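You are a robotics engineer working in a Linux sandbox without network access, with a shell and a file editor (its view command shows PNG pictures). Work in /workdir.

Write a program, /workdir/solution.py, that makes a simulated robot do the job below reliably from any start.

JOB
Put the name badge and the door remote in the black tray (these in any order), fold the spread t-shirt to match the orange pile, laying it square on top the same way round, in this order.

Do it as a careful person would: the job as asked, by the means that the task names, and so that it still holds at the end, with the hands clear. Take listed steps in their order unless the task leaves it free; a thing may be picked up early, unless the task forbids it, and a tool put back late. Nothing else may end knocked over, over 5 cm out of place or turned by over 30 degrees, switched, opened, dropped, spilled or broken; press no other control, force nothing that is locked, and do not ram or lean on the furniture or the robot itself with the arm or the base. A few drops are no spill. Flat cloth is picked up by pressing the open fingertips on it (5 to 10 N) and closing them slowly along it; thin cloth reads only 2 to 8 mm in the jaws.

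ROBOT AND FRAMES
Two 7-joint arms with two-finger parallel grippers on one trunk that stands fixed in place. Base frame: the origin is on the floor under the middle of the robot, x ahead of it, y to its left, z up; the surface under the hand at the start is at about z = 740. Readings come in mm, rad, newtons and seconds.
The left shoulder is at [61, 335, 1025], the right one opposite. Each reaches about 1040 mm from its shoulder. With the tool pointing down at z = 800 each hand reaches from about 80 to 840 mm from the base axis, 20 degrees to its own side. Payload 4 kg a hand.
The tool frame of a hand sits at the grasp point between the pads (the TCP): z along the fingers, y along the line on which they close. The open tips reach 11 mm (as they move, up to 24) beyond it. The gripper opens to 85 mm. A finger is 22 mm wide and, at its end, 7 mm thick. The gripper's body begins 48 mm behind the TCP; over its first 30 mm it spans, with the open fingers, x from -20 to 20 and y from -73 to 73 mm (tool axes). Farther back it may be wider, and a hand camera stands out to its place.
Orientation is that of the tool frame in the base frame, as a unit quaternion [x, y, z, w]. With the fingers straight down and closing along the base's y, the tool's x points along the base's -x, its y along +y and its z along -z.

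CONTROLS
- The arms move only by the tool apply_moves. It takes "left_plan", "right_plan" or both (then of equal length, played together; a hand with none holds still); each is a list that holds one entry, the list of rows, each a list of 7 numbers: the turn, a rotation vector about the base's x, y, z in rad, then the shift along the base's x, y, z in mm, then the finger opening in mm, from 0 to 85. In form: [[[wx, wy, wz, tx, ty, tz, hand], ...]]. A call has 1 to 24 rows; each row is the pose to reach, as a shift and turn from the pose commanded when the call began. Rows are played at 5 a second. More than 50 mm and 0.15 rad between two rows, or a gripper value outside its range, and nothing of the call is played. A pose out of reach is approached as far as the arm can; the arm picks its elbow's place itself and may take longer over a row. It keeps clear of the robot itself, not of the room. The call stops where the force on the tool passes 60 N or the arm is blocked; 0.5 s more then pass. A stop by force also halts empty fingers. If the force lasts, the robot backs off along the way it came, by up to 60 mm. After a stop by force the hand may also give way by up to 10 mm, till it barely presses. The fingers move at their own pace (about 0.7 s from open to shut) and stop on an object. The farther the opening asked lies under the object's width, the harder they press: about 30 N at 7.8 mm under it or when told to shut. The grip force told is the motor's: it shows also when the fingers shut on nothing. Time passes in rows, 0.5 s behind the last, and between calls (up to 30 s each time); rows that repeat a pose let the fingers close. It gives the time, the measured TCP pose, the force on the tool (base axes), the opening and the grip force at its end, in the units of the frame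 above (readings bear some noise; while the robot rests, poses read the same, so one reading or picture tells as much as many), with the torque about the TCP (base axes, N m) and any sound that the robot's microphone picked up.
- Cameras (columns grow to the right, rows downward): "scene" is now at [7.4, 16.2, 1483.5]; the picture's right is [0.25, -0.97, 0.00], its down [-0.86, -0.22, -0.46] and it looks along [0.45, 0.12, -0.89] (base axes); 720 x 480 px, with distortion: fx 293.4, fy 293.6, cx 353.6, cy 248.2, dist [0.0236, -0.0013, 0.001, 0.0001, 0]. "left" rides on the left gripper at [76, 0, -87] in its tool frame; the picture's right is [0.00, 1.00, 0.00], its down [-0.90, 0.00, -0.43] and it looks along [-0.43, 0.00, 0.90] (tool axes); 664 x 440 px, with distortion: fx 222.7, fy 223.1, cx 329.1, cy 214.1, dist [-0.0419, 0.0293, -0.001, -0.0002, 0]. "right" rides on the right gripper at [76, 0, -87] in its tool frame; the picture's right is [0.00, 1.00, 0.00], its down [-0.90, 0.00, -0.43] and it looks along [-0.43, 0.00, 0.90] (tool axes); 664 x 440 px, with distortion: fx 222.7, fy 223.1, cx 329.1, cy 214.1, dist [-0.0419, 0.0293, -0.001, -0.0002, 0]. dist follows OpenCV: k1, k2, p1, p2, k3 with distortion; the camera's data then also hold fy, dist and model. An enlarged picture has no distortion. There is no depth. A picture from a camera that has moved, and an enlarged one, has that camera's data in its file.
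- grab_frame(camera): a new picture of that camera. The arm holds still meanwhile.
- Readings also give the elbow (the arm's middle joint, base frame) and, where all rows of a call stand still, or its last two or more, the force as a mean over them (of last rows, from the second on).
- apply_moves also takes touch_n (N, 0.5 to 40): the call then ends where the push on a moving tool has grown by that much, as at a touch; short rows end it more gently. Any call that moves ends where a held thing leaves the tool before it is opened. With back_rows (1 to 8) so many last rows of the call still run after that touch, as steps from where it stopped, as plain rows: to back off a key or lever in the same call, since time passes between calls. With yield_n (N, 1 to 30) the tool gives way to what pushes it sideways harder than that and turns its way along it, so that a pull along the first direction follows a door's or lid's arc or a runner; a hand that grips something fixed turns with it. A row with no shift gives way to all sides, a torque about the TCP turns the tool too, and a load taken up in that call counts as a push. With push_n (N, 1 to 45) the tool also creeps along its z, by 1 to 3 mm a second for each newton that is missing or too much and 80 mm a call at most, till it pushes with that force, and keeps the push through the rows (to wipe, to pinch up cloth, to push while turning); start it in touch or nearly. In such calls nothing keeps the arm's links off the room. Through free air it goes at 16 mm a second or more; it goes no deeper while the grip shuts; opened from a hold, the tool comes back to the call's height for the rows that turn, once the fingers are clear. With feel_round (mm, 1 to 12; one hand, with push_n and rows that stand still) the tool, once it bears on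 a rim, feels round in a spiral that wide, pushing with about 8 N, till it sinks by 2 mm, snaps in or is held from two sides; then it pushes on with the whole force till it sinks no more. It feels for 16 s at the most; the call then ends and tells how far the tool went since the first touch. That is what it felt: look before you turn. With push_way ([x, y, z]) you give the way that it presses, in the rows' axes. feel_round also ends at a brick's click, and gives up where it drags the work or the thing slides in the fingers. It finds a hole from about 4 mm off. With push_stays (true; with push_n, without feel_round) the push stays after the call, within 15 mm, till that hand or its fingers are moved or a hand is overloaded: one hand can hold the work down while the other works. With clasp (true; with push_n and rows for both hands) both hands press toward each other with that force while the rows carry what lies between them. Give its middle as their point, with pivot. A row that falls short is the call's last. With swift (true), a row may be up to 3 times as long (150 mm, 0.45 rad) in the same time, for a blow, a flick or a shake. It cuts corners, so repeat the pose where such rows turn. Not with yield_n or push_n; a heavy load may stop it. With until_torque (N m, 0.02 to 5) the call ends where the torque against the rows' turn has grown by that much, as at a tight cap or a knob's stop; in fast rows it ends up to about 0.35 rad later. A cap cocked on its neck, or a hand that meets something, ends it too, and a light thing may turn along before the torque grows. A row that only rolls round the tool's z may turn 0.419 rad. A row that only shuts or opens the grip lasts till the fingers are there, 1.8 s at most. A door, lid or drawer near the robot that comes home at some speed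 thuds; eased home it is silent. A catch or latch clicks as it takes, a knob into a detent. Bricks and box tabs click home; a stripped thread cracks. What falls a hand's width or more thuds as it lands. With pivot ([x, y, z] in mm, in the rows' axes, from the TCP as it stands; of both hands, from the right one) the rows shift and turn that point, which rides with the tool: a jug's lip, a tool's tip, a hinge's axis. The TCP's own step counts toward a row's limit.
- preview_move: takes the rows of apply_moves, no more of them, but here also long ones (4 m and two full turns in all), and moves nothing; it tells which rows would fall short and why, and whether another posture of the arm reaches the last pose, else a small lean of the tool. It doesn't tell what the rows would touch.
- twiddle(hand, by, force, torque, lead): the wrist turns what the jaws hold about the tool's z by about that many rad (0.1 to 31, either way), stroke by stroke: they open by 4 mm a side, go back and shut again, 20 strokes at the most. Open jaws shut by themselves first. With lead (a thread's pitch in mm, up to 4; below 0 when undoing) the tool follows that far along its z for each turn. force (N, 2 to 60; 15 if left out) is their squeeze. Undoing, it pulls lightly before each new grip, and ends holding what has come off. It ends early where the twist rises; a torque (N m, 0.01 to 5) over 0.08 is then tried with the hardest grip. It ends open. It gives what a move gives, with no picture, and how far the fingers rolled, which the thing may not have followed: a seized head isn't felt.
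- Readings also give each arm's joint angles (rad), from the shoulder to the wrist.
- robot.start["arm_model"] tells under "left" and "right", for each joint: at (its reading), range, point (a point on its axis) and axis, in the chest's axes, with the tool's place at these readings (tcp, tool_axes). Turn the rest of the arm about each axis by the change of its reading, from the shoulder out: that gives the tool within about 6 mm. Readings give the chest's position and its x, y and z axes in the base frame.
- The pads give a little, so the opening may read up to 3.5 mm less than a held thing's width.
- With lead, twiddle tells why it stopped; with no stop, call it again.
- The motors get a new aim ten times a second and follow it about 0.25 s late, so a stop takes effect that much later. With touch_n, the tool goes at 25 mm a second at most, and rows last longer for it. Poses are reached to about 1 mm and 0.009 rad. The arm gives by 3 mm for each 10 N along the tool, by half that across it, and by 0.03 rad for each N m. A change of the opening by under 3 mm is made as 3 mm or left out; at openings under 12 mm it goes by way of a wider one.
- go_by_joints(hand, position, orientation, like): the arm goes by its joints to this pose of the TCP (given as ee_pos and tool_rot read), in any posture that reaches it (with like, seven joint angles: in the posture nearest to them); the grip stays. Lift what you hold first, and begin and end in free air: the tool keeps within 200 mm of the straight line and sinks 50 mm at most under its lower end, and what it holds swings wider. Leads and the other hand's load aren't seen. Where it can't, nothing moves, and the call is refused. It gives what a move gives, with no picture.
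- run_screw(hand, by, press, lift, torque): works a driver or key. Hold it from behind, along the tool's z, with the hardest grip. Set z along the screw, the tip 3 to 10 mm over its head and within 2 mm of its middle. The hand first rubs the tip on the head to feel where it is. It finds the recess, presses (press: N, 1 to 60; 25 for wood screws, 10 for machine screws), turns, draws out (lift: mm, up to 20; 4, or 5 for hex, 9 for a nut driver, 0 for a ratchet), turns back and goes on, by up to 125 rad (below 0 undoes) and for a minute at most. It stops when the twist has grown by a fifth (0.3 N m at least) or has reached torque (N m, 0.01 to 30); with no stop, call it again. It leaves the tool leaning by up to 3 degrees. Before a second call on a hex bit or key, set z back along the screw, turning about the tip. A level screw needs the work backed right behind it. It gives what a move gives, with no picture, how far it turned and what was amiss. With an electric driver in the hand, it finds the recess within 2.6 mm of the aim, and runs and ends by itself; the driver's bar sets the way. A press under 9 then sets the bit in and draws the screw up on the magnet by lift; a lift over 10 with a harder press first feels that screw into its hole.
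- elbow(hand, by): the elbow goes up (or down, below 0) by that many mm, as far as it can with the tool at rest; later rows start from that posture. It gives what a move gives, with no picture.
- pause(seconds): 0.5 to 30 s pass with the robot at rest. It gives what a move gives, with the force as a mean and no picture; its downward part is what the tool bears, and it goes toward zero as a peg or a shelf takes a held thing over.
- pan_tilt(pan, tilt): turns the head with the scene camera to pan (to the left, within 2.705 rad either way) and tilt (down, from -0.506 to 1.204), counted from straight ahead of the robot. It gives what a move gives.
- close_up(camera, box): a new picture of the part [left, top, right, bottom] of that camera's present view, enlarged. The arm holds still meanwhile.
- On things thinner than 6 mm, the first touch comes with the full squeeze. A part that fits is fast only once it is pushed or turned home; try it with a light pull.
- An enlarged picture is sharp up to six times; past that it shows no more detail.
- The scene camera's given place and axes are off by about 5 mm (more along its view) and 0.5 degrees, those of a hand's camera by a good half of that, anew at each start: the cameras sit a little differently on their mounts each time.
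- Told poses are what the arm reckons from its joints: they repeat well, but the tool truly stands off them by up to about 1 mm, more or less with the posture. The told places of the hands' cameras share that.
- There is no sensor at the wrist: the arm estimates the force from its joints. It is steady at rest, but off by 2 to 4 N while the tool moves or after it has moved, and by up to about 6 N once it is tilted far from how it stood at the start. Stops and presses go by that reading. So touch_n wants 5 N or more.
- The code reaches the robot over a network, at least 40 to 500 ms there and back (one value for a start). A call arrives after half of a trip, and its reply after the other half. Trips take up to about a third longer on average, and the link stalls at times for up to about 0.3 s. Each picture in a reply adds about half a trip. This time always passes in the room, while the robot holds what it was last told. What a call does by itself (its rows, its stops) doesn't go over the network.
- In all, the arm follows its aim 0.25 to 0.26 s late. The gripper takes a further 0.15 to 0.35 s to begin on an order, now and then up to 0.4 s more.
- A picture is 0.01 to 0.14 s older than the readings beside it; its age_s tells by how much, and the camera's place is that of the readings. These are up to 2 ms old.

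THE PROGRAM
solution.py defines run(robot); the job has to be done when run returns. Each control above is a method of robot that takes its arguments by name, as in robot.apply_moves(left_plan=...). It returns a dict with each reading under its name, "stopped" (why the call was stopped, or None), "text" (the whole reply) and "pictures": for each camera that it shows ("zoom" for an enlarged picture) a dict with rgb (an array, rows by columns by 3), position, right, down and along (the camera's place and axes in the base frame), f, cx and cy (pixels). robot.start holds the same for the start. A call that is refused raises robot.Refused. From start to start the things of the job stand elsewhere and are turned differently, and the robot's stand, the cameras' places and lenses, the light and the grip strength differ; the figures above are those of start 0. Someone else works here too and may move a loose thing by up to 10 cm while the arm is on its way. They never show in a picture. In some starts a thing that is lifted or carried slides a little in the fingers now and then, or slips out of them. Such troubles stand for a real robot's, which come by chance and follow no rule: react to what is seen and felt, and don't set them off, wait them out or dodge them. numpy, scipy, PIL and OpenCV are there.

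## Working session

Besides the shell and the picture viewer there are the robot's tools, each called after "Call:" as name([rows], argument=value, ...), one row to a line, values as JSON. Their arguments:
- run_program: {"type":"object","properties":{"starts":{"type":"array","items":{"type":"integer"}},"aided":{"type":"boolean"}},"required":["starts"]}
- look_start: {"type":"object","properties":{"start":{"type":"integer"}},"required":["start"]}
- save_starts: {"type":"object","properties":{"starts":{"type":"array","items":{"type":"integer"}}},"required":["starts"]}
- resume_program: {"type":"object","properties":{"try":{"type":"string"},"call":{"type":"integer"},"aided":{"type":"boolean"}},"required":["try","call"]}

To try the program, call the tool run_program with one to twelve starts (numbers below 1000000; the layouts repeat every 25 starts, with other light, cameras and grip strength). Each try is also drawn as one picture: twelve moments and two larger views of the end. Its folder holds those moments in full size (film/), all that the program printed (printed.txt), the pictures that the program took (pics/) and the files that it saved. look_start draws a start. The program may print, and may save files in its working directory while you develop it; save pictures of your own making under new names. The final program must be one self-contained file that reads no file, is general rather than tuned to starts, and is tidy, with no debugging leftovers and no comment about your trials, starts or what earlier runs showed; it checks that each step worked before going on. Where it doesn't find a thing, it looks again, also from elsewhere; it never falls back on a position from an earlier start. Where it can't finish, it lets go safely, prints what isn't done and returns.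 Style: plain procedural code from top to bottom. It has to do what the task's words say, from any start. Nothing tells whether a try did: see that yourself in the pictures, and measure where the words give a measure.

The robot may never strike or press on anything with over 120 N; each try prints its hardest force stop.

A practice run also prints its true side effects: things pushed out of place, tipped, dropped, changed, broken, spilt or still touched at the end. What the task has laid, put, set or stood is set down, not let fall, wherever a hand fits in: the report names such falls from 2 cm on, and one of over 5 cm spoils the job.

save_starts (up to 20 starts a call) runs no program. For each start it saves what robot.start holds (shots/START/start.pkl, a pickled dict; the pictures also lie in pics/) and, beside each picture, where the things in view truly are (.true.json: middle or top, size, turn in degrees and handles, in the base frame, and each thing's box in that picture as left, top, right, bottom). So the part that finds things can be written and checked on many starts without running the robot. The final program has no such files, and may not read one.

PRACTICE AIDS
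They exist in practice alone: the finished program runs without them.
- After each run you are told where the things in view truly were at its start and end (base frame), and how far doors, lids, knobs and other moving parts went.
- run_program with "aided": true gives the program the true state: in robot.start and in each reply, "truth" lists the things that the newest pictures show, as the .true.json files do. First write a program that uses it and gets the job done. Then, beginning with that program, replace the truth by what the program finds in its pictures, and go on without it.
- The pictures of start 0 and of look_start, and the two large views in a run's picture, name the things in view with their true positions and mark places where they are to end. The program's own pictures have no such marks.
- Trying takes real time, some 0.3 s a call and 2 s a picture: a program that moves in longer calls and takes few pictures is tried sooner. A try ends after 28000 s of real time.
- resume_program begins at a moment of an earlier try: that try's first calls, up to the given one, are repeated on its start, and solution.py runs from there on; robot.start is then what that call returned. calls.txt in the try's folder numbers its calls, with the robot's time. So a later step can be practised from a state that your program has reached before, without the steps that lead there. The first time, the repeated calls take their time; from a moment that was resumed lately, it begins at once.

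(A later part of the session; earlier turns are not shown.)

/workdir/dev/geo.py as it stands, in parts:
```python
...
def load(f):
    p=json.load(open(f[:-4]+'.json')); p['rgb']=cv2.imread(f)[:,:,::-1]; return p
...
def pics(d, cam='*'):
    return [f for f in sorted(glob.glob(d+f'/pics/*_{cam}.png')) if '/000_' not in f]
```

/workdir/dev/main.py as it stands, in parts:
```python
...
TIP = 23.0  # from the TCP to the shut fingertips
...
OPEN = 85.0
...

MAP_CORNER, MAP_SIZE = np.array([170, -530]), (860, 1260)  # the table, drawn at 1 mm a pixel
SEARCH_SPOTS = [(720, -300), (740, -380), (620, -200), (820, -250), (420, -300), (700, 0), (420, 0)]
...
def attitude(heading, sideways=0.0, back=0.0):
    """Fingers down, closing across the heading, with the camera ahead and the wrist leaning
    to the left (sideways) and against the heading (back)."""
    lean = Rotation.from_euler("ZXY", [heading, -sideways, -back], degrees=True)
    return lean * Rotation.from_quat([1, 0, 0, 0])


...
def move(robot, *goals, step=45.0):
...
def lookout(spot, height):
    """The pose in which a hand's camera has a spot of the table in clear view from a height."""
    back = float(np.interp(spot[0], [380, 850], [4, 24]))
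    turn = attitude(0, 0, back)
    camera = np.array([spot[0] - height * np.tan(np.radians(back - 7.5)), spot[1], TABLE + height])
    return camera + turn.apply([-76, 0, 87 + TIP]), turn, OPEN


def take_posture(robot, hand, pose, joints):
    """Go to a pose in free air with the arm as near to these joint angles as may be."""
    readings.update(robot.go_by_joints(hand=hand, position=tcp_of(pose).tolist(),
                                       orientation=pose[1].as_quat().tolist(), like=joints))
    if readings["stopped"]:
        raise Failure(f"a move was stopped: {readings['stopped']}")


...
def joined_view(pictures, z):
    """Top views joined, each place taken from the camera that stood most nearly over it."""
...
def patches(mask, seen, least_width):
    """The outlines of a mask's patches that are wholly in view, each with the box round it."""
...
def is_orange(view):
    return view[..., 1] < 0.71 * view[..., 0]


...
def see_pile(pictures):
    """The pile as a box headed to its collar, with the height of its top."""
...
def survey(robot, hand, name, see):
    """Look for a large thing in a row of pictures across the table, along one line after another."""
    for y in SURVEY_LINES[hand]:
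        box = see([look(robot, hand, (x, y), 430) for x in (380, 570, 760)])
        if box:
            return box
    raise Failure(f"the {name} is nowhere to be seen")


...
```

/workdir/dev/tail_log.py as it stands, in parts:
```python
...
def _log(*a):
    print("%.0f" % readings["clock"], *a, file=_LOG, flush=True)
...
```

View /workdir/dev/v.png

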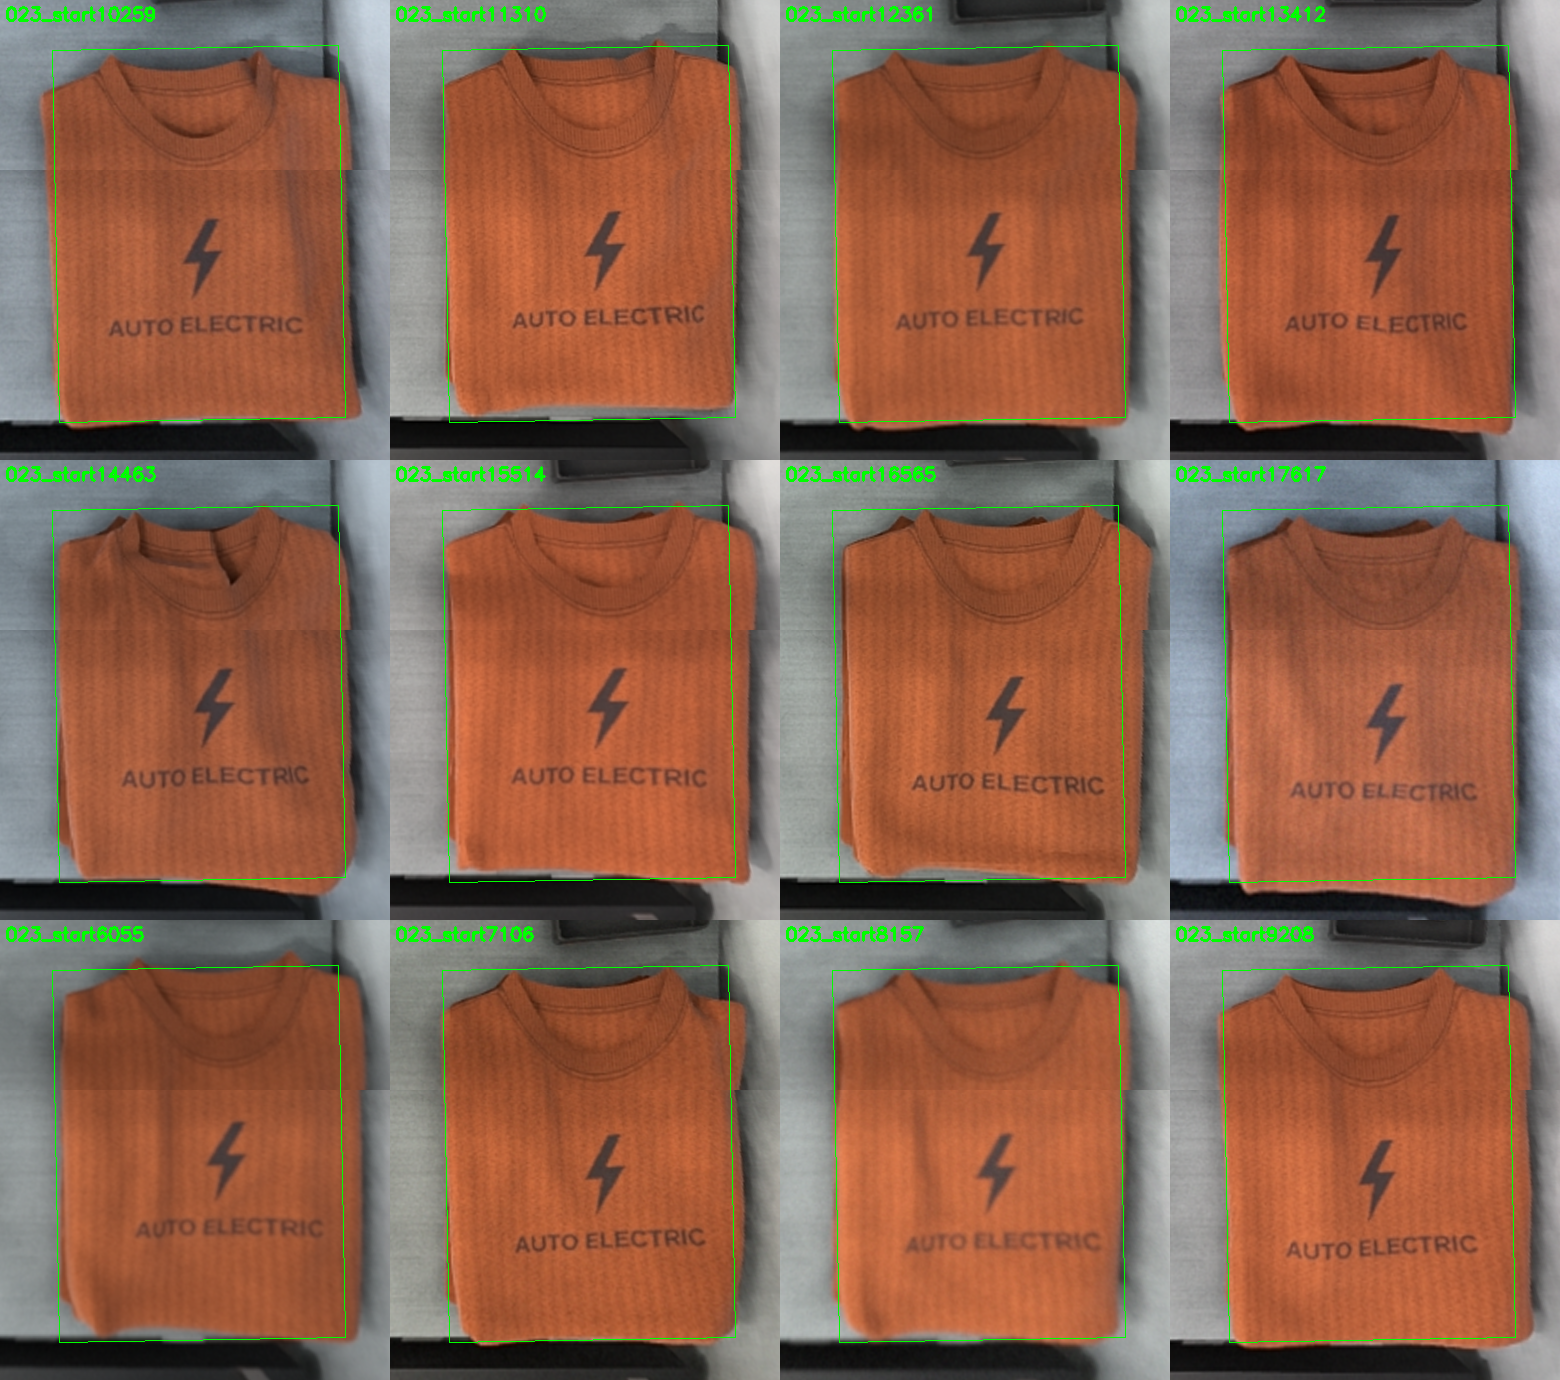

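```bash
cd /workdir; cat runs/023_start14463/calls.txt | awk '{printf "%s:%s(%s) ", $1,$4,$2} END{print ""}'; echo; cat runs/023_start17617/calls.txt | awk '{printf "%s:%s(%s) ", $1,$4,$2} END{print ""}'; ls runs/023_start14463/pics | grep png | tr '\n' ' '; cat dev/tail_log.py; cat dev/tail_side.py; cat dev/fin2.py; ls dev
```

```text
1:go_by_joints(9.0) 2:go_by_joints(18.0) 3:go_by_joints(19.9) 4:apply_moves(20.8) 5:grab_frame(20.9) 6:apply_moves(24.4) 7:grab_frame(24.6) 8:apply_moves(26.3) 9:apply_moves(29.0) 10:apply_moves(30.6) 11:apply_moves(31.7) 12:apply_moves(34.2) 13:apply_moves(36.7) 14:apply_moves(38.5) 15:apply_moves(39.8) 16:go_by_joints(43.9) 17:apply_moves(45.2) 18:grab_frame(45.4) 19:apply_moves(49.7) 20:grab_frame(49.8) 21:apply_moves(51.5) 22:apply_moves(54.1) 23:apply_moves(56.3) 24:apply_moves(57.3) 25:apply_moves(60.6) 26:apply_moves(63.1) 27:apply_moves(65.1) 28:apply_moves(67.2) 29:go_by_joints(71.5) 30:apply_moves(72.9) 31:grab_frame(73.0) 32:go_by_joints(74.7) 33:go_by_joints(76.6) 34:apply_moves(78.2) 35:grab_frame(78.4) 36:apply_moves(80.7) 37:grab_frame(80.8) 38:apply_moves(82.4) 39:grab_frame(82.5) 40:apply_moves(85.2) 41:grab_frame(85.4) 42:apply_moves(87.7) 43:grab_frame(87.8) 44:apply_moves(92.2) 45:grab_frame(92.4) 46:apply_moves(93.9) 47:grab_frame(94.0) 48:go_by_joints(98.9) 49:go_by_joints(100.6) 50:apply_moves(103.0) 51:grab_frame(103.2) 52:apply_moves(104.9) 53:grab_frame(105.0) 54:apply_moves(107.3) 55:grab_frame(107.4) 56:go_by_joints(113.8) 57:go_by_joints(116.3) 58:apply_moves(117.7) 59:grab_frame(117.9) 60:apply_moves(119.5) 61:grab_frame(119.7) 62:apply_moves(122.0) 63:grab_frame(122.1) 64:apply_moves(127.1) 65:apply_moves(128.6) 66:apply_moves(138.4) 67:apply_moves(142.4) 68:apply_moves(148.1) 69:apply_moves(149.1) 70:apply_moves(150.8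) 71:apply_moves(153.0) 72:go_by_joints(156.6) 73:go_by_joints(159.1) 74:apply_moves(160.8) 75:grab_frame(160.9) 76:apply_moves(163.2) 77:grab_frame(163.4) 78:apply_moves(164.9) 79:grab_frame(165.0) 80:go_by_joints(170.6) 81:go_by_joints(172.3) 82:apply_moves(173.9) 83:grab_frame(174.0) 84:apply_moves(175.7) 85:grab_frame(175.8) 86:apply_moves(177.4) 87:grab_frame(177.5) 88:apply_moves(182.7) 89:apply_moves(184.2) 90:apply_moves(206.0) 91:apply_moves(208.7) 92:apply_moves(211.5) 93:apply_moves(215.2) 94:apply_moves(219.6) 95:apply_moves(223.4) 96:apply_moves(226.1) 97:apply_moves(228.2) 98:apply_moves(229.4) 99:apply_moves(230.4) 100:go_by_joints(233.4) 101:go_by_joints(237.8) 102:apply_moves(239.6) 103:grab_frame(239.7) 104:apply_moves(242.0) 105:grab_frame(242.2) 106:apply_moves(243.7) 107:grab_frame(243.8) 108:apply_moves(247.0) 109:grab_frame(247.2) 110:apply_moves(248.8) 111:grab_frame(249.0) 112:apply_moves(250.5) 113:grab_frame(250.7) 114:apply_moves(253.6) 115:grab_frame(253.8) 116:apply_moves(255.4) 117:grab_frame(255.6) 118:apply_moves(257.1) 119:grab_frame(257.3) 

1:go_by_joints(9.3) 2:go_by_joints(18.6) 3:go_by_joints(20.5) 4:apply_moves(21.7) 5:grab_frame(22.0) 6:apply_moves(25.6) 7:grab_frame(25.8) 8:apply_moves(27.7) 9:apply_moves(30.4) 10:apply_moves(32.1) 11:apply_moves(33.3) 12:apply_moves(36.5) 13:apply_moves(38.8) 14:apply_moves(40.8) 15:apply_moves(42.1) 16:go_by_joints(45.6) 17:apply_moves(47.0) 18:grab_frame(47.2) 19:apply_moves(50.7) 20:grab_frame(50.9) 21:apply_moves(52.6) 22:apply_moves(55.4) 23:apply_moves(57.1) 24:apply_moves(58.4) 25:apply_moves(60.4) 26:apply_moves(63.0) 27:apply_moves(64.5) 28:apply_moves(65.9) 29:go_by_joints(69.2) 30:apply_moves(70.7) 31:grab_frame(70.9) 32:go_by_joints(72.7) 33:go_by_joints(74.6) 34:apply_moves(76.3) 35:grab_frame(76.5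) 36:apply_moves(78.3) 37:grab_frame(78.6) 38:apply_moves(80.3) 39:grab_frame(80.5) 40:apply_moves(82.6) 41:grab_frame(82.8) 42:apply_moves(84.6) 43:grab_frame(84.8) 44:apply_moves(89.5) 45:grab_frame(89.7) 46:apply_moves(92.1) 47:grab_frame(92.3) 48:go_by_joints(96.5) 49:go_by_joints(98.3) 50:apply_moves(100.2) 51:grab_frame(100.4) 52:apply_moves(102.0) 53:grab_frame(102.2) 54:apply_moves(103.9) 55:grab_frame(104.1) 56:go_by_joints(110.9) 57:go_by_joints(113.4) 58:apply_moves(114.9) 59:grab_frame(115.2) 60:apply_moves(117.0) 61:grab_frame(117.2) 62:apply_moves(118.8) 63:grab_frame(119.0) 64:apply_moves(123.5) 65:apply_moves(125.1) 66:apply_moves(129.2) 67:apply_moves(133.3) 68:apply_moves(138.8) 69:apply_moves(139.8) 70:apply_moves(141.5) 71:apply_moves(143.2) 72:go_by_joints(146.8) 73:go_by_joints(149.6) 74:apply_moves(151.3) 75:grab_frame(151.6) 76:apply_moves(154.0) 77:grab_frame(154.2) 78:apply_moves(155.8) 79:grab_frame(156.0) 80:go_by_joints(161.5) 81:go_by_joints(164.0) 82:apply_moves(166.1) 83:grab_frame(166.3) 84:apply_moves(167.9) 85:grab_frame(168.2) 86:apply_moves(169.8) 87:grab_frame(170.0) 88:apply_moves(174.6) 89:apply_moves(176.2) 90:apply_moves(187.1) 91:apply_moves(190.0) 92:apply_moves(192.9) 93:apply_moves(196.9) 94:apply_moves(201.4) 95:apply_moves(205.3) 96:apply_moves(208.1) 97:apply_moves(209.8) 98:apply_moves(211.2) 99:apply_moves(212.5) 100:go_by_joints(215.4) 101:go_by_joints(219.9) 102:apply_moves(221.6) 103:grab_frame(221.8) 104:apply_moves(224.2) 105:grab_frame(224.4) 106:apply_moves(226.0) 107:grab_frame(226.2) 108:apply_moves(229.6) 109:grab_frame(229.8) 110:apply_moves(231.4) 111:grab_frame(231.6) 112:apply_moves(233.4) 113:grab_frame(233.6) 114:apply_moves(236.6) 115:grab_frame(236.8) 116:apply_moves(238.6) 117:grab_frame(238.8) 118:apply_moves(241.2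) 119:grab_frame(241.5) 120:apply_moves(243.7) 
000_left.png 000_right.png 000_scene.png 007_right.png 010_right.png 024_right.png 027_right.png 041_right.png 046_left.png 048_left.png 051_left.png 053_left.png 056_left.png 058_right.png 061_right.png 066_right.png 069_right.png 071_right.png 076_left.png 078_left.png 081_left.png 097_right.png 099_right.png 102_right.png 107_left.png 109_left.png 111_left.png 131_right.png 133_right.png 135_right.png 138_right.png 140_right.png 142_right.png 144_right.png 146_right.png 148_right.png 

# ---- development logging
import time as _time
_T0 = _time.time()
def _fmt(b):
    if isinstance(b, float): return "%.0f" % b
    if b is None or b is False or b is True: return str(b)
    if isinstance(b, tuple) and isinstance(b[0], dict): b = b[0]
    if isinstance(b, dict): return "(%.0f,%.0f) h%.1f %.0fx%.0f%s" % (*b["middle"], b["heading"], b["length"], b["width"], " top %.0f" % b["top"] if "top" in b else "")
    return "ok"
_LOG = open("log.txt", "w")
def _log(*a):
    print("%.0f" % readings["clock"], *a, file=_LOG, flush=True)
def _wrap(name):
    f = globals()[name]
    def g(*a, **k):
        r = f(*a, **k)
        _log(name, _fmt(r))
        return r
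    globals()[name] = g
for _n in ("see_tray", "see_badge", "see_remote", "see_shirt", "see_pile", "pick_up", "carry", "set_down", "pinch"):
    _wrap(_n)
_play = play
def play(robot, rows, **o):
    r = _play(robot, rows, **o)
    _log("play", len(rows), o or "", r or "", *["\n       %s tip %s goal %s w %s g %s F %s el %s q %s" % (h[0], pose_of(h)[0].round(), rows[-1][h][0].round(), readings[h + "_width"], readings[h + "_grip_force"], readings[h + "_ft_force"], np.round(readings[h + "_elbow"]), np.round(readings[h + "_joint angles"], 2).tolist()) for h in rows[0]])
    if r and not o: print("STOP", r)
    return r


def _shirt_truth(robot, tag):
    r = robot.grab_frame(camera="scene")
    for t in r.get("truth", []):
        if t["name"] == "orange t-shirt":
            _log("TRUTH", tag, t)
_halve = halve_shirt
def halve_shirt(robot, pile):
    _halve(robot, pile); _shirt_truth(robot, "halved")
_carry_cloth = carry_cloth
def carry_cloth(robot, *a):
    _carry_cloth(robot, *a); robot.grab_frame(camera="scene")
_run = run
def run(robot):
    _run(robot)
    move(robot, {"left": lookout((570, 200), 430), "right": lookout((420, -330), 430)})
    robot.grab_frame(camera="right")
    move(robot, {"right": lookout((420, -330), 430)[:0] + (np.array([330., -330, 1150]), attitude(0, 0, 4), 85.)})
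    move(robot, {"left": (np.array([400., 0, 950]), attitude(90, 0, -30), 85.)}, {"left": (np.array([400., -20, 860]), attitude(90, 0, -75), 85.)})
    robot.grab_frame(camera="left")
    move(robot, {"left": (np.array([400., 100, 1000]), attitude(90, 0, -30), 85.)})
    robot.close_up(camera="scene", box=[410, 150, 650, 370])
    _shirt_truth(robot, "end")
    print("real", _time.time() - _T0)
import sys, glob, os; sys.path.insert(0,'/workdir/dev')
from geo import *
rows=[]
for d in sorted(glob.glob(f'/workdir/runs/{sys.argv[1]}*'))[int(sys.argv[2]) if len(sys.argv)>2 else 0:][:4]:
    z=sorted(glob.glob(d+'/pics/*_zoom.png'))[-1]; r=sorted(glob.glob(d+'/pics/*_right.png'))[-1]; l=sorted(glob.glob(d+'/pics/*_left.png'))[-1]
    a=cv2.imread(z); a=cv2.resize(a,(int(a.shape[1]*440/a.shape[0]),440),interpolation=cv2.INTER_AREA)
    b=top(load(r),795,190,630,-540,-120,1.0,False)
    cs=np.array([[-186,-143],[186,-143],[186,143],[-186,143]])@np.array([[np.cos(.0175),np.sin(.0175)],[-np.sin(.0175),np.cos(.0175)]])+[406,-329]
    cv2.polylines(b,[np.array([[-120-y,630-x] for x,y in cs],'i4')],True,(0,255,0),1)
    c=cv2.imread(l)[::-1,::-1][220:440,130:530]; c=cv2.resize(c,None,fx=2,fy=2,interpolation=cv2.INTER_CUBIC)
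    cv2.putText(a,os.path.basename(d),(5,20),0,.7,(0,255,0),2)
    rows.append(np.hstack([a,b,c]))
cv2.imwrite('/workdir/dev/v.png',np.vstack(rows))
a.png
b.png
e1.py
e2.py
e3.py
e4.py
e5.py
e6.py
e7.py
e8.py
fin.py
fin2.py
fin3.py
geo.py
ik.py
ik2.py
ik3.py
last.py
lib.py
m0.png
m1.png
m2.png
m3.png
m4.png
main.py
main_old.py
main_v1.py
main_v2.py
mont.py
reach.py
sheet.py
srs.py
t.png
t1.py
t2.py
t3.py
t4.py
t5.py
t6.py
tail_drop.py
tail_log.py
tail_nocloth.py
tail_res.py
tail_side.py
tail_wedge.py
tail_x.py
truths.txt
v.png
view.py
w.png
```

View /workdir/runs/023_start14463/film.png

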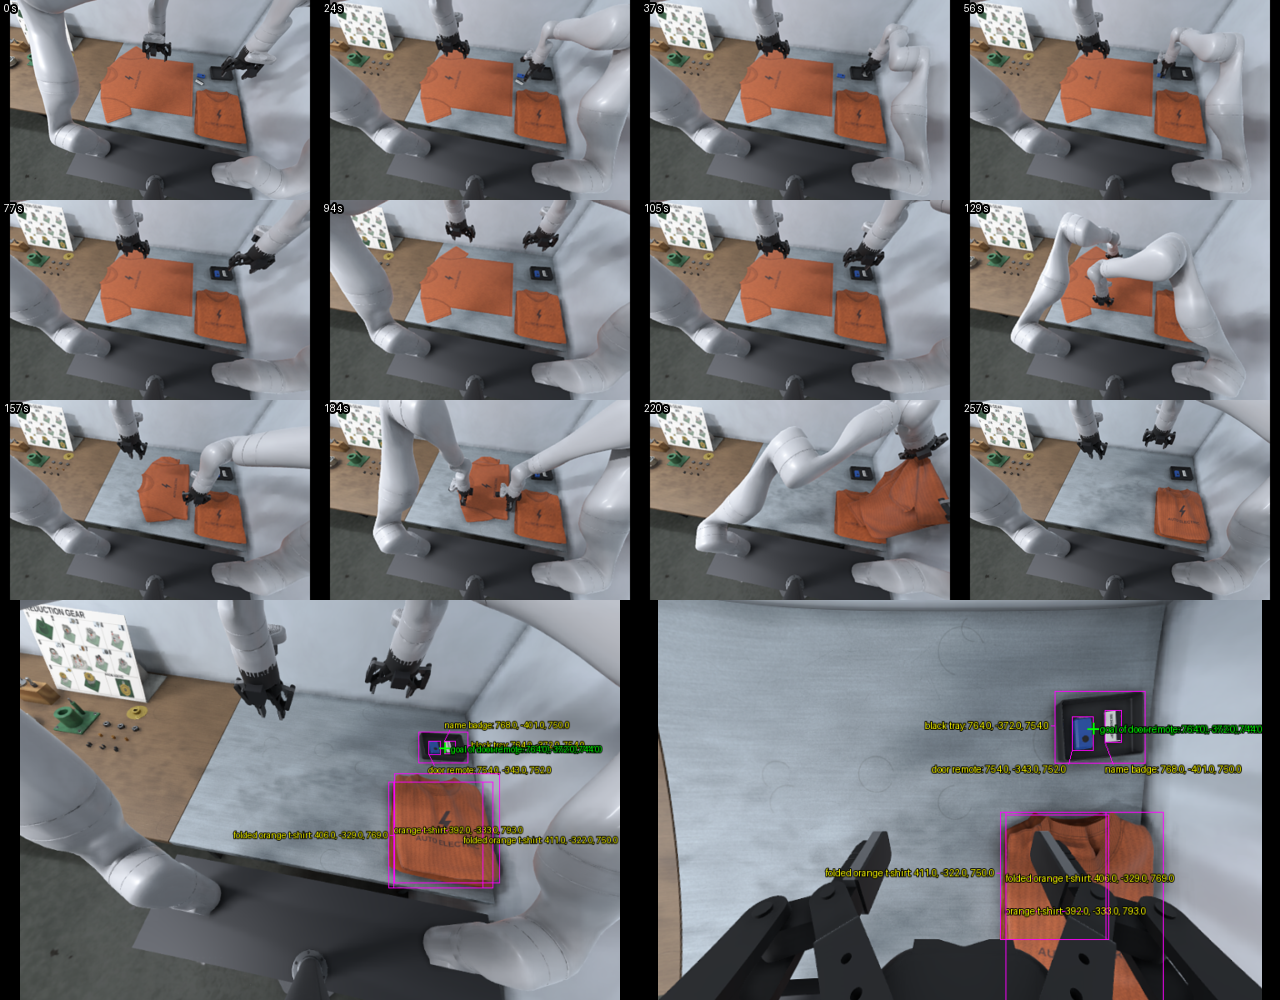

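```bash
cd /workdir; cat > dev/t7.py <<'EOF'
import sys, glob, os; sys.path.insert(0,'/workdir/dev')
from geo import *
import main as M
ims=[]
for s in (14463,17617,16565):
    d=f'/workdir/runs/023_start{s}'
    lastleft=os.path.basename(pics(d,'left')[-1])
    fs=[f for f in pics(d,'right') if os.path.basename(f)>lastleft]
    P=[load(f) for f in fs[:3]]
    for p in P:
        for k in ('position','right','down','along'): p[k]=np.array(p[k])
    for z in (770,790):
        view,seen=M.joined_view(P,z)
        m=M.is_orange(view)
        im=view[:,:,::-1].copy(); im[~seen]*=0.3; im[m&seen,1]+=60
        ims.append(np.clip(im,0,255).astype('u1')[:480,:520])
        print(s,z,[(b['middle'].round(),round(b['length']),round(b['width']),round(b['fill'],2)) for b in M.patches(m,seen,5) if b['width']>50])
    print(M.see_pile(P) is not None, P[0]['position'])
cv2.imwrite('dev/v.png',np.vstack([np.hstack(ims[0::2]),np.hstack(ims[1::2])]))
EOF
python3 dev/t7.py
```

```text
14463 770 []
14463 790 []
False [ 406.3 -190.1 1168.6]
17617 770 []
17617 790 []
False [ 406.3 -189.1 1169.5]
16565 770 [(array([ 402., -351.]), 392, 321, 0.95)]
16565 790 [(array([ 405., -343.]), 379, 305, 0.95)]
True [ 405.7 -191.1 1170.3]
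```

View /workdir/dev/v.png

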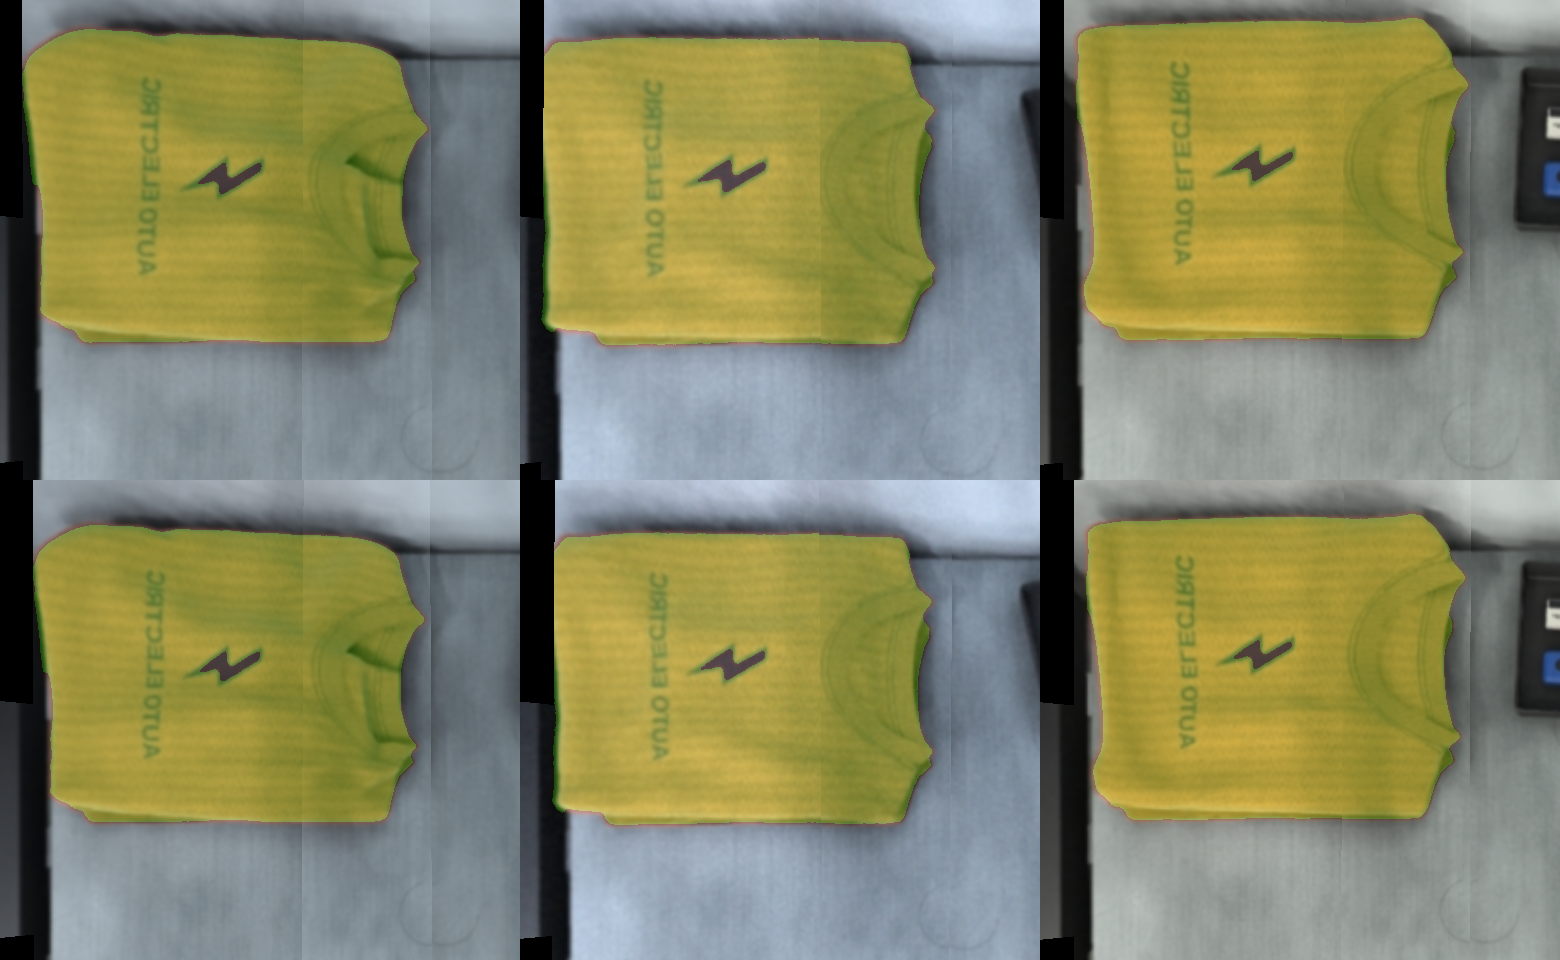

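```bash
cd /workdir; grep -h TRUTH runs/014*/log.txt runs/02[0-2]*/log.txt | head -12; grep -h "see_pile\|see_shirt" runs/014*/log.txt | head -40; ls runs | cut -c1-3 | uniq -c | tr '\n' ' '; nproc; cat runs/023_start17617/printed.txt
```

```text
153 TRUTH halved {'name': 'orange t-shirt', 'centre': [566.0, 35.0, 747.0], 'corners': [[314.0, 181.0, 742.0], [321.0, -128.0, 758.0], [812.0, -118.0, 754.0], [808.0, 175.0, 742.0]], 'top_z': 769.0, 'own_corners': [[314.0, 181.0, 742.0], [808.0, 175.0, 742.0], [814.0, 71.0, 741.0], [306.0, 113.0, 745.0]], 'lies_open': 0.52, 'neck': [564.0, 216.0, 742.0]}
253 TRUTH end {'name': 'orange t-shirt', 'centre': [399.0, -331.0, 791.0], 'corners': [[229.0, -210.0, 800.0], [238.0, -468.0, 799.0], [569.0, -477.0, 792.0], [553.0, -183.0, 796.0]], 'top_z': 819.0, 'own_corners': [[552.0, -257.0, 781.0], [545.0, -373.0, 780.0], [462.0, -277.0, 780.0], [452.0, -366.0, 786.0]], 'lies_open': 0.3, 'neck': [578.0, -330.0, 781.0]}
144 TRUTH halved {'name': 'orange t-shirt', 'centre': [567.0, 39.0, 746.0], 'corners': [[313.0, 184.0, 742.0], [322.0, -122.0, 749.0], [809.0, -107.0, 751.0], [866.0, 117.0, 746.0]], 'top_z': 771.0, 'own_corners': [[313.0, 184.0, 742.0], [785.0, 166.0, 744.0], [827.0, 74.0, 741.0], [291.0, 107.0, 741.0]], 'lies_open': 0.53, 'neck': [570.0, 220.0, 742.0]}
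238 TRUTH end {'name': 'orange t-shirt', 'centre': [394.0, -329.0, 792.0], 'corners': [[233.0, -208.0, 794.0], [233.0, -459.0, 802.0], [563.0, -469.0, 803.0], [550.0, -182.0, 797.0]], 'top_z': 822.0, 'own_corners': [[546.0, -276.0, 780.0], [544.0, -376.0, 781.0], [443.0, -268.0, 780.0], [450.0, -365.0, 786.0]], 'lies_open': 0.29, 'neck': [572.0, -336.0, 781.0]}
153 TRUTH halved {'name': 'orange t-shirt', 'centre': [565.0, 39.0, 747.0], 'corners': [[314.0, 196.0, 742.0], [326.0, -125.0, 752.0], [809.0, -116.0, 759.0], [807.0, 198.0, 742.0]], 'top_z': 771.0, 'own_corners': [[314.0, 196.0, 742.0], [807.0, 198.0, 742.0], [814.0, 121.0, 741.0], [363.0, 90.0, 750.0]], 'lies_open': 0.51, 'neck': [556.0, 217.0, 742.0]}
251 TRUTH end {'name': 'orange t-shirt', 'centre': [394.0, -332.0, 792.0], 'corners': [[230.0, -203.0, 808.0], [233.0, -461.0, 798.0], [564.0, -479.0, 780.0], [549.0, -193.0, 800.0]], 'top_z': 817.0, 'own_corners': [[556.0, -280.0, 781.0], [542.0, -355.0, 782.0], [462.0, -263.0, 780.0], [423.0, -358.0, 788.0]], 'lies_open': 0.28, 'neck': [568.0, -335.0, 781.0]}
164 TRUTH halved {'name': 'orange t-shirt', 'centre': [566.0, 37.0, 746.0], 'corners': [[271.0, 125.0, 747.0], [323.0, -124.0, 752.0], [811.0, -116.0, 745.0], [862.0, 134.0, 746.0]], 'top_z': 763.0, 'own_corners': [[321.0, 172.0, 742.0], [779.0, 158.0, 742.0], [835.0, 95.0, 741.0], [319.0, 87.0, 741.0]], 'lies_open': 0.54, 'neck': [559.0, 225.0, 742.0]}
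268 TRUTH end {'name': 'orange t-shirt', 'centre': [394.0, -328.0, 792.0], 'corners': [[231.0, -204.0, 800.0], [227.0, -441.0, 810.0], [570.0, -467.0, 790.0], [550.0, -179.0, 795.0]], 'top_z': 822.0, 'own_corners': [[542.0, -264.0, 781.0], [529.0, -349.0, 780.0], [460.0, -262.0, 780.0], [452.0, -361.0, 792.0]], 'lies_open': 0.29, 'neck': [577.0, -329.0, 781.0]}
86 see_shirt (590,187) h91.6 697x493
107 see_pile (406,-332) h0.0 362x291 top 774
124 see_shirt (592,186) h91.6 702x494
167 see_shirt (565,48) h91.2 374x492
231 see_pile (409,-333) h0.8 375x298 top 801
78 see_shirt (588,190) h91.8 696x493
98 see_pile (405,-326) h0.0 365x292 top 768
114 see_shirt (590,190) h91.6 704x494
158 see_shirt (565,56) h91.5 373x496
218 see_pile (403,-327) h0.4 375x298 top 796
82 see_shirt (584,194) h91.9 690x489
104 see_pile (406,-333) h-0.2 362x291 top 774
120 see_shirt (587,193) h91.8 702x491
167 see_shirt (559,57) h91.7 365x487
230 see_pile (406,-331) h-0.4 372x288 top 806
88 see_shirt (593,186) h91.5 703x493
113 see_pile (403,-331) h0.0 365x293 top 768
130 see_shirt (591,186) h91.7 698x492
179 see_shirt (563,55) h91.6 373x491
245 see_pile (404,-325) h1.2 384x287 top 802
      1 003       1 004       1 005       1 006       1 007       2 008       4 009       8 010       6 011       4 012       3 013       4 014      12 015       8 016      12 017      12 018       3 019       6 020       1 021       1 022      12 023 2
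Not done: fold the shirt onto the pile (the pile is nowhere to be seen).
```

```bash
cd /workdir; cp dev/main.py dev/main_v3.py; python3 - <<'EOF'
import re
s=open('dev/main.py').read()
s=s.replace('np.array([170, -530]), (860, 1260)','np.array([150, -530]), (880, 1260)')
s=s.replace('np.interp(spot[0], [380, 850], [4, 24])','np.interp(spot[0], [340, 850], [2, 24])')
s=s.replace('for x in (380, 570, 760)])','for x in (340, 560, 760)])')
open('dev/main.py','w').write(s)
EOF
diff dev/main_v3.py dev/main.py; ls shots | head -3; python3 -c "
import json,glob
f=sorted(glob.glob('/workdir/shots/*/pics/000_right.true.json'))[0]
print(f); print(open(f).read()[:2500])"
```

```text
36c36
< MAP_CORNER, MAP_SIZE = np.array([170, -530]), (860, 1260)  # the table, drawn at 1 mm a pixel
---
> MAP_CORNER, MAP_SIZE = np.array([150, -530]), (880, 1260)  # the table, drawn at 1 mm a pixel
192c192
<     back = float(np.interp(spot[0], [380, 850], [4, 24]))
---
>     back = float(np.interp(spot[0], [340, 850], [2, 24]))
443c443
<         box = see([look(robot, hand, (x, y), 430) for x in (380, 570, 760)])
---
>         box = see([look(robot, hand, (x, y), 430) for x in (340, 560, 760)])
0
1
10
/workdir/shots/0/pics/000_right.true.json
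{"time_s": 0.0, "things": [{"name": "name badge", "centre": [680.0, -245.0, 746.0], "size": [60.0, 30.0, 13.0], "yaw": -134.0, "tilt": 0, "foot_top_z": [740.0, 753.0], "box": [373, 238, 404, 265]}, {"name": "black tray", "top": [700.0, -387.0, 744.0], "size": [150.0, 110.0], "yaw": -85.0}, {"name": "door remote", "centre": [776.0, -242.0, 748.0], "size": [62.0, 34.0, 16.0], "yaw": -44.0, "tilt": 0, "foot_top_z": [740.0, 756.0], "box": [370, 274, 399, 299]}, {"name": "orange t-shirt", "centre": [592.0, 205.0, 742.0], "corners": [[215.0, 368.0, 742.0], [353.0, -168.0, 742.0], [850.0, -155.0, 742.0], [959.0, 388.0, 742.0]], "top_z": 747.0, "own_corners": [[353.0, -168.0, 742.0], [850.0, -155.0, 742.0], [949.0, 397.0, 741.0], [225.0, 378.0, 741.0]], "lies_open": 1.0, "neck": [583.0, 519.0, 742.0], "box": [417, 18, 723, 355]}, {"name": "folded orange t-shirt", "centre": [406.0, -329.0, 769.0], "size": [286.0, 372.0, 20.0], "yaw": -89.0, "tilt": 0, "foot_top_z": [760.0, 779.0], "box": [236, -17, 473, 212]}, {"name": "folded orange t-shirt", "centre": [411.0, -322.0, 750.0], "size": [286.0, 372.0, 20.0], "yaw": -91.0, "tilt": 0, "foot_top_z": [740.0, 760.0], "box": [373, -17, 474, 209]}, {"name": "black tray", "centre": [700.0, -387.0, 754.0], "size": [160.0, 120.0, 28.0], "yaw": -85.0, "tilt": 0, "foot_top_z": [740.0, 768.0], "box": [271, 230, 358, 290]}]}
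```

```bash
cd /workdir; cat > dev/tail_meas.py <<'EOF'


def _edges(robot, cam_xy, sides):
    turn = attitude(1, 0, 20 if cam_xy[0] > 500 else 10)
    move(robot, {"right": (np.array([*cam_xy, 1200.]) + turn.apply([-76, 0, 87 + TIP]), turn, OPEN)})
    r = robot.grab_frame(camera="right")
    p = r["pictures"]["right"]
    T = r.get("truth", [])
    if isinstance(T, dict): T = T.get("things", T)
    shirt = [t for t in T if t["name"] == "orange t-shirt"][0]
    pile = max([t for t in T if t["name"] == "folded orange t-shirt"], key=lambda t: t["centre"][2])
    _log("BOX", shirt.get("box"), pile.get("box"), np.round(p["position"]))
    def at(box, side, z):
        u, v = p["cx"], p["cy"]
        if side == "left": u = box[0]
        if side == "right": u = box[2]
        if side == "near": v = box[1]
        if side == "far": v = box[3]
        ray = np.array(p["along"]) + (u - p["cx"]) / p["f"] * np.array(p["right"]) + (v - p["cy"]) / p["f"] * np.array(p["down"])
        return np.array(p["position"]) + ray * (z - p["position"][2]) / ray[2]
    return shirt, pile, p
_halve = halve_shirt
def halve_shirt(robot, pile):
    _halve(robot, pile); _shirt_truth(robot, "halved")
def _shirt_truth(robot, tag):
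    r = robot.grab_frame(camera="scene")
    for t in r.get("truth", []):
        if t["name"] == "orange t-shirt":
            _log("TRUTH", tag, t)
def _measure(robot):
    move(robot, {"left": lookout((570, 200), 430)})
    _edges(robot, (590, -390), ())
    _edges(robot, (330, -186), ())
    move(robot, {"right": (np.array([330., -330, 1150]), attitude(0, 0, 4), 85.)})
    move(robot, {"left": (np.array([400., 0, 950]), attitude(90, 0, -30), 85.)}, {"left": (np.array([400., -20, 860]), attitude(90, 0, -75), 85.)})
    robot.grab_frame(camera="left")
    move(robot, {"left": (np.array([400., 100, 1000]), attitude(90, 0, -30), 85.)})
    robot.close_up(camera="scene", box=[410, 150, 650, 370])
    _shirt_truth(robot, "end")
_run = run
def run(robot):
    _run(robot)
    _measure(robot)
EOF
cat dev/main.py dev/tail_log.py dev/tail_meas.py > solution.py
```

```text
(no output)
```

Call:
run_program(starts=[17617,16565,14463,15514], aided=true)

```text
start 17617: the program ran to its end; ended at 259 s after 119 calls; force stops 0; side effects: none; picture: runs/024_start17617/film.png
truly, at the start (base frame, mm): name badge middle [660.0, -218.0, 746.0], turned -116.0 degrees; black tray top [747.0, -378.0, 744.0], turned -103.0 degrees; door remote middle [746.0, -220.0, 748.0], turned -52.0 degrees; orange t-shirt middle [592.0, 205.0, 742.0], its own corners (two of the hem, then the upper outer ends) [[353.0, -168.0, 742.0], [850.0, -155.0, 742.0], [949.0, 397.0, 741.0], [225.0, 378.0, 741.0]], the middle of its top edge [583.0, 519.0, 742.0], 100% lying open; folded orange t-shirt middle [406.0, -329.0, 769.0], turned -89.0 degrees; folded orange t-shirt middle [411.0, -322.0, 750.0], turned -91.0 degrees; black tray middle [747.0, -378.0, 754.0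], turned -103.0 degrees
truly, at the end (base frame, mm): name badge middle [739.0, -405.0, 750.0], turned 167.0 degrees; black tray top [747.0, -378.0, 744.0], turned -103.0 degrees; door remote middle [759.0, -346.0, 752.0], turned -12.0 degrees; orange t-shirt middle [384.0, -332.0, 790.0], its own corners (two of the hem, then the upper outer ends) [[540.0, -270.0, 781.0], [509.0, -347.0, 781.0], [444.0, -270.0, 780.0], [444.0, -373.0, 788.0]], the middle of its top edge [571.0, -328.0, 781.0], 30% lying open; folded orange t-shirt middle [406.0, -329.0, 769.0], turned -89.0 degrees; folded orange t-shirt middle [411.0, -322.0, 750.0], turned -91.0 degrees
The badge and the remote are in the tray, and the shirt is folded on the pile.

start 16565: the program ran to its end; ended at 270 s after 119 calls; force stops 0; side effects: none; picture: runs/024_start16565/film.png
truly, at the start (base frame, mm): name badge middle [654.0, -235.0, 746.0], turned -111.0 degrees; black tray top [708.0, -378.0, 744.0], turned -87.0 degrees; door remote middle [759.0, -195.0, 748.0], turned -91.0 degrees; orange t-shirt middle [592.0, 205.0, 742.0], its own corners (two of the hem, then the upper outer ends) [[353.0, -169.0, 742.0], [850.0, -156.0, 742.0], [949.0, 397.0, 741.0], [225.0, 378.0, 741.0]], the middle of its top edge [583.0, 518.0, 742.0], 100% lying open; folded orange t-shirt middle [406.0, -329.0, 769.0], turned -89.0 degrees; folded orange t-shirt middle [411.0, -323.0, 750.0], turned -91.0 degrees; black tray middle [708.0, -378.0, 754.0], turned -87.0 degrees
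truly, at the end (base frame, mm): name badge middle [709.0, -409.0, 750.0], turned -176.0 degrees; black tray top [708.0, -378.0, 744.0], turned -87.0 degrees; door remote middle [706.0, -350.0, 752.0], turned -177.0 degrees; orange t-shirt middle [399.0, -337.0, 792.0], its own corners (two of the hem, then the upper outer ends) [[550.0, -275.0, 780.0], [537.0, -384.0, 780.0], [452.0, -291.0, 780.0], [449.0, -368.0, 784.0]], the middle of its top edge [581.0, -333.0, 781.0], 30% lying open; folded orange t-shirt middle [405.0, -329.0, 769.0], turned -89.0 degrees; folded orange t-shirt middle [411.0, -323.0, 750.0], turned -91.0 degrees
The badge and the remote are in the tray, and the shirt is folded on the pile.

start 14463: the program ran to its end; ended at 250 s after 119 calls; force stops 0; side effects: none; picture: runs/024_start14463/film.png
truly, at the start (base frame, mm): name badge middle [647.0, -209.0, 746.0], turned -119.0 degrees; black tray top [764.0, -372.0, 744.0], turned -84.0 degrees; door remote middle [713.0, -219.0, 748.0], turned -96.0 degrees; orange t-shirt middle [592.0, 205.0, 742.0], its own corners (two of the hem, then the upper outer ends) [[353.0, -168.0, 742.0], [850.0, -155.0, 742.0], [949.0, 397.0, 741.0], [225.0, 378.0, 741.0]], the middle of its top edge [583.0, 519.0, 742.0], 100% lying open; folded orange t-shirt middle [406.0, -329.0, 769.0], turned -89.0 degrees; folded orange t-shirt middle [411.0, -322.0, 750.0], turned -91.0 degrees; black tray middle [764.0, -372.0, 754.0], turned -84.0 degrees
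truly, at the end (base frame, mm): name badge middle [765.0, -401.0, 750.0], turned -174.0 degrees; black tray top [764.0, -372.0, 744.0], turned -84.0 degrees; door remote middle [758.0, -342.0, 752.0], turned -174.0 degrees; orange t-shirt middle [395.0, -336.0, 791.0], its own corners (two of the hem, then the upper outer ends) [[545.0, -281.0, 781.0], [525.0, -379.0, 781.0], [454.0, -285.0, 780.0], [449.0, -382.0, 796.0]], the middle of its top edge [578.0, -329.0, 781.0], 30% lying open; folded orange t-shirt middle [406.0, -329.0, 769.0], turned -89.0 degrees; folded orange t-shirt middle [411.0, -322.0, 750.0], turned -91.0 degrees
The badge and the remote are in the tray, and the shirt is folded on the pile.

start 15514: the program ran to its end; ended at 280 s after 119 calls; force stops 0; side effects: none; picture: runs/024_start15514/film.png
truly, at the start (base frame, mm): name badge middle [678.0, -205.0, 746.0], turned -104.0 degrees; black tray top [684.0, -375.0, 744.0], turned -87.0 degrees; door remote middle [765.0, -237.0, 748.0], turned -46.0 degrees; orange t-shirt middle [592.0, 205.0, 742.0], its own corners (two of the hem, then the upper outer ends) [[353.0, -169.0, 742.0], [850.0, -156.0, 742.0], [949.0, 397.0, 741.0], [225.0, 378.0, 741.0]], the middle of its top edge [583.0, 518.0, 742.0], 100% lying open; folded orange t-shirt middle [406.0, -329.0, 769.0], turned -89.0 degrees; folded orange t-shirt middle [411.0, -323.0, 750.0], turned -91.0 degrees; black tray middle [684.0, -375.0, 754.0], turned -87.0 degrees
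truly, at the end (base frame, mm): name badge middle [685.0, -405.0, 750.0], turned -177.0 degrees; black tray top [684.0, -375.0, 744.0], turned -87.0 degrees; door remote middle [692.0, -348.0, 752.0], turned 3.0 degrees; orange t-shirt middle [394.0, -333.0, 792.0], its own corners (two of the hem, then the upper outer ends) [[543.0, -275.0, 781.0], [534.0, -373.0, 781.0], [459.0, -289.0, 780.0], [448.0, -370.0, 784.0]], the middle of its top edge [576.0, -323.0, 781.0], 29% lying open; folded orange t-shirt middle [405.0, -329.0, 769.0], turned -89.0 degrees; folded orange t-shirt middle [411.0, -323.0, 750.0], turned -91.0 degrees
The badge and the remote are in the tray, and the shirt is folded on the pile.
```

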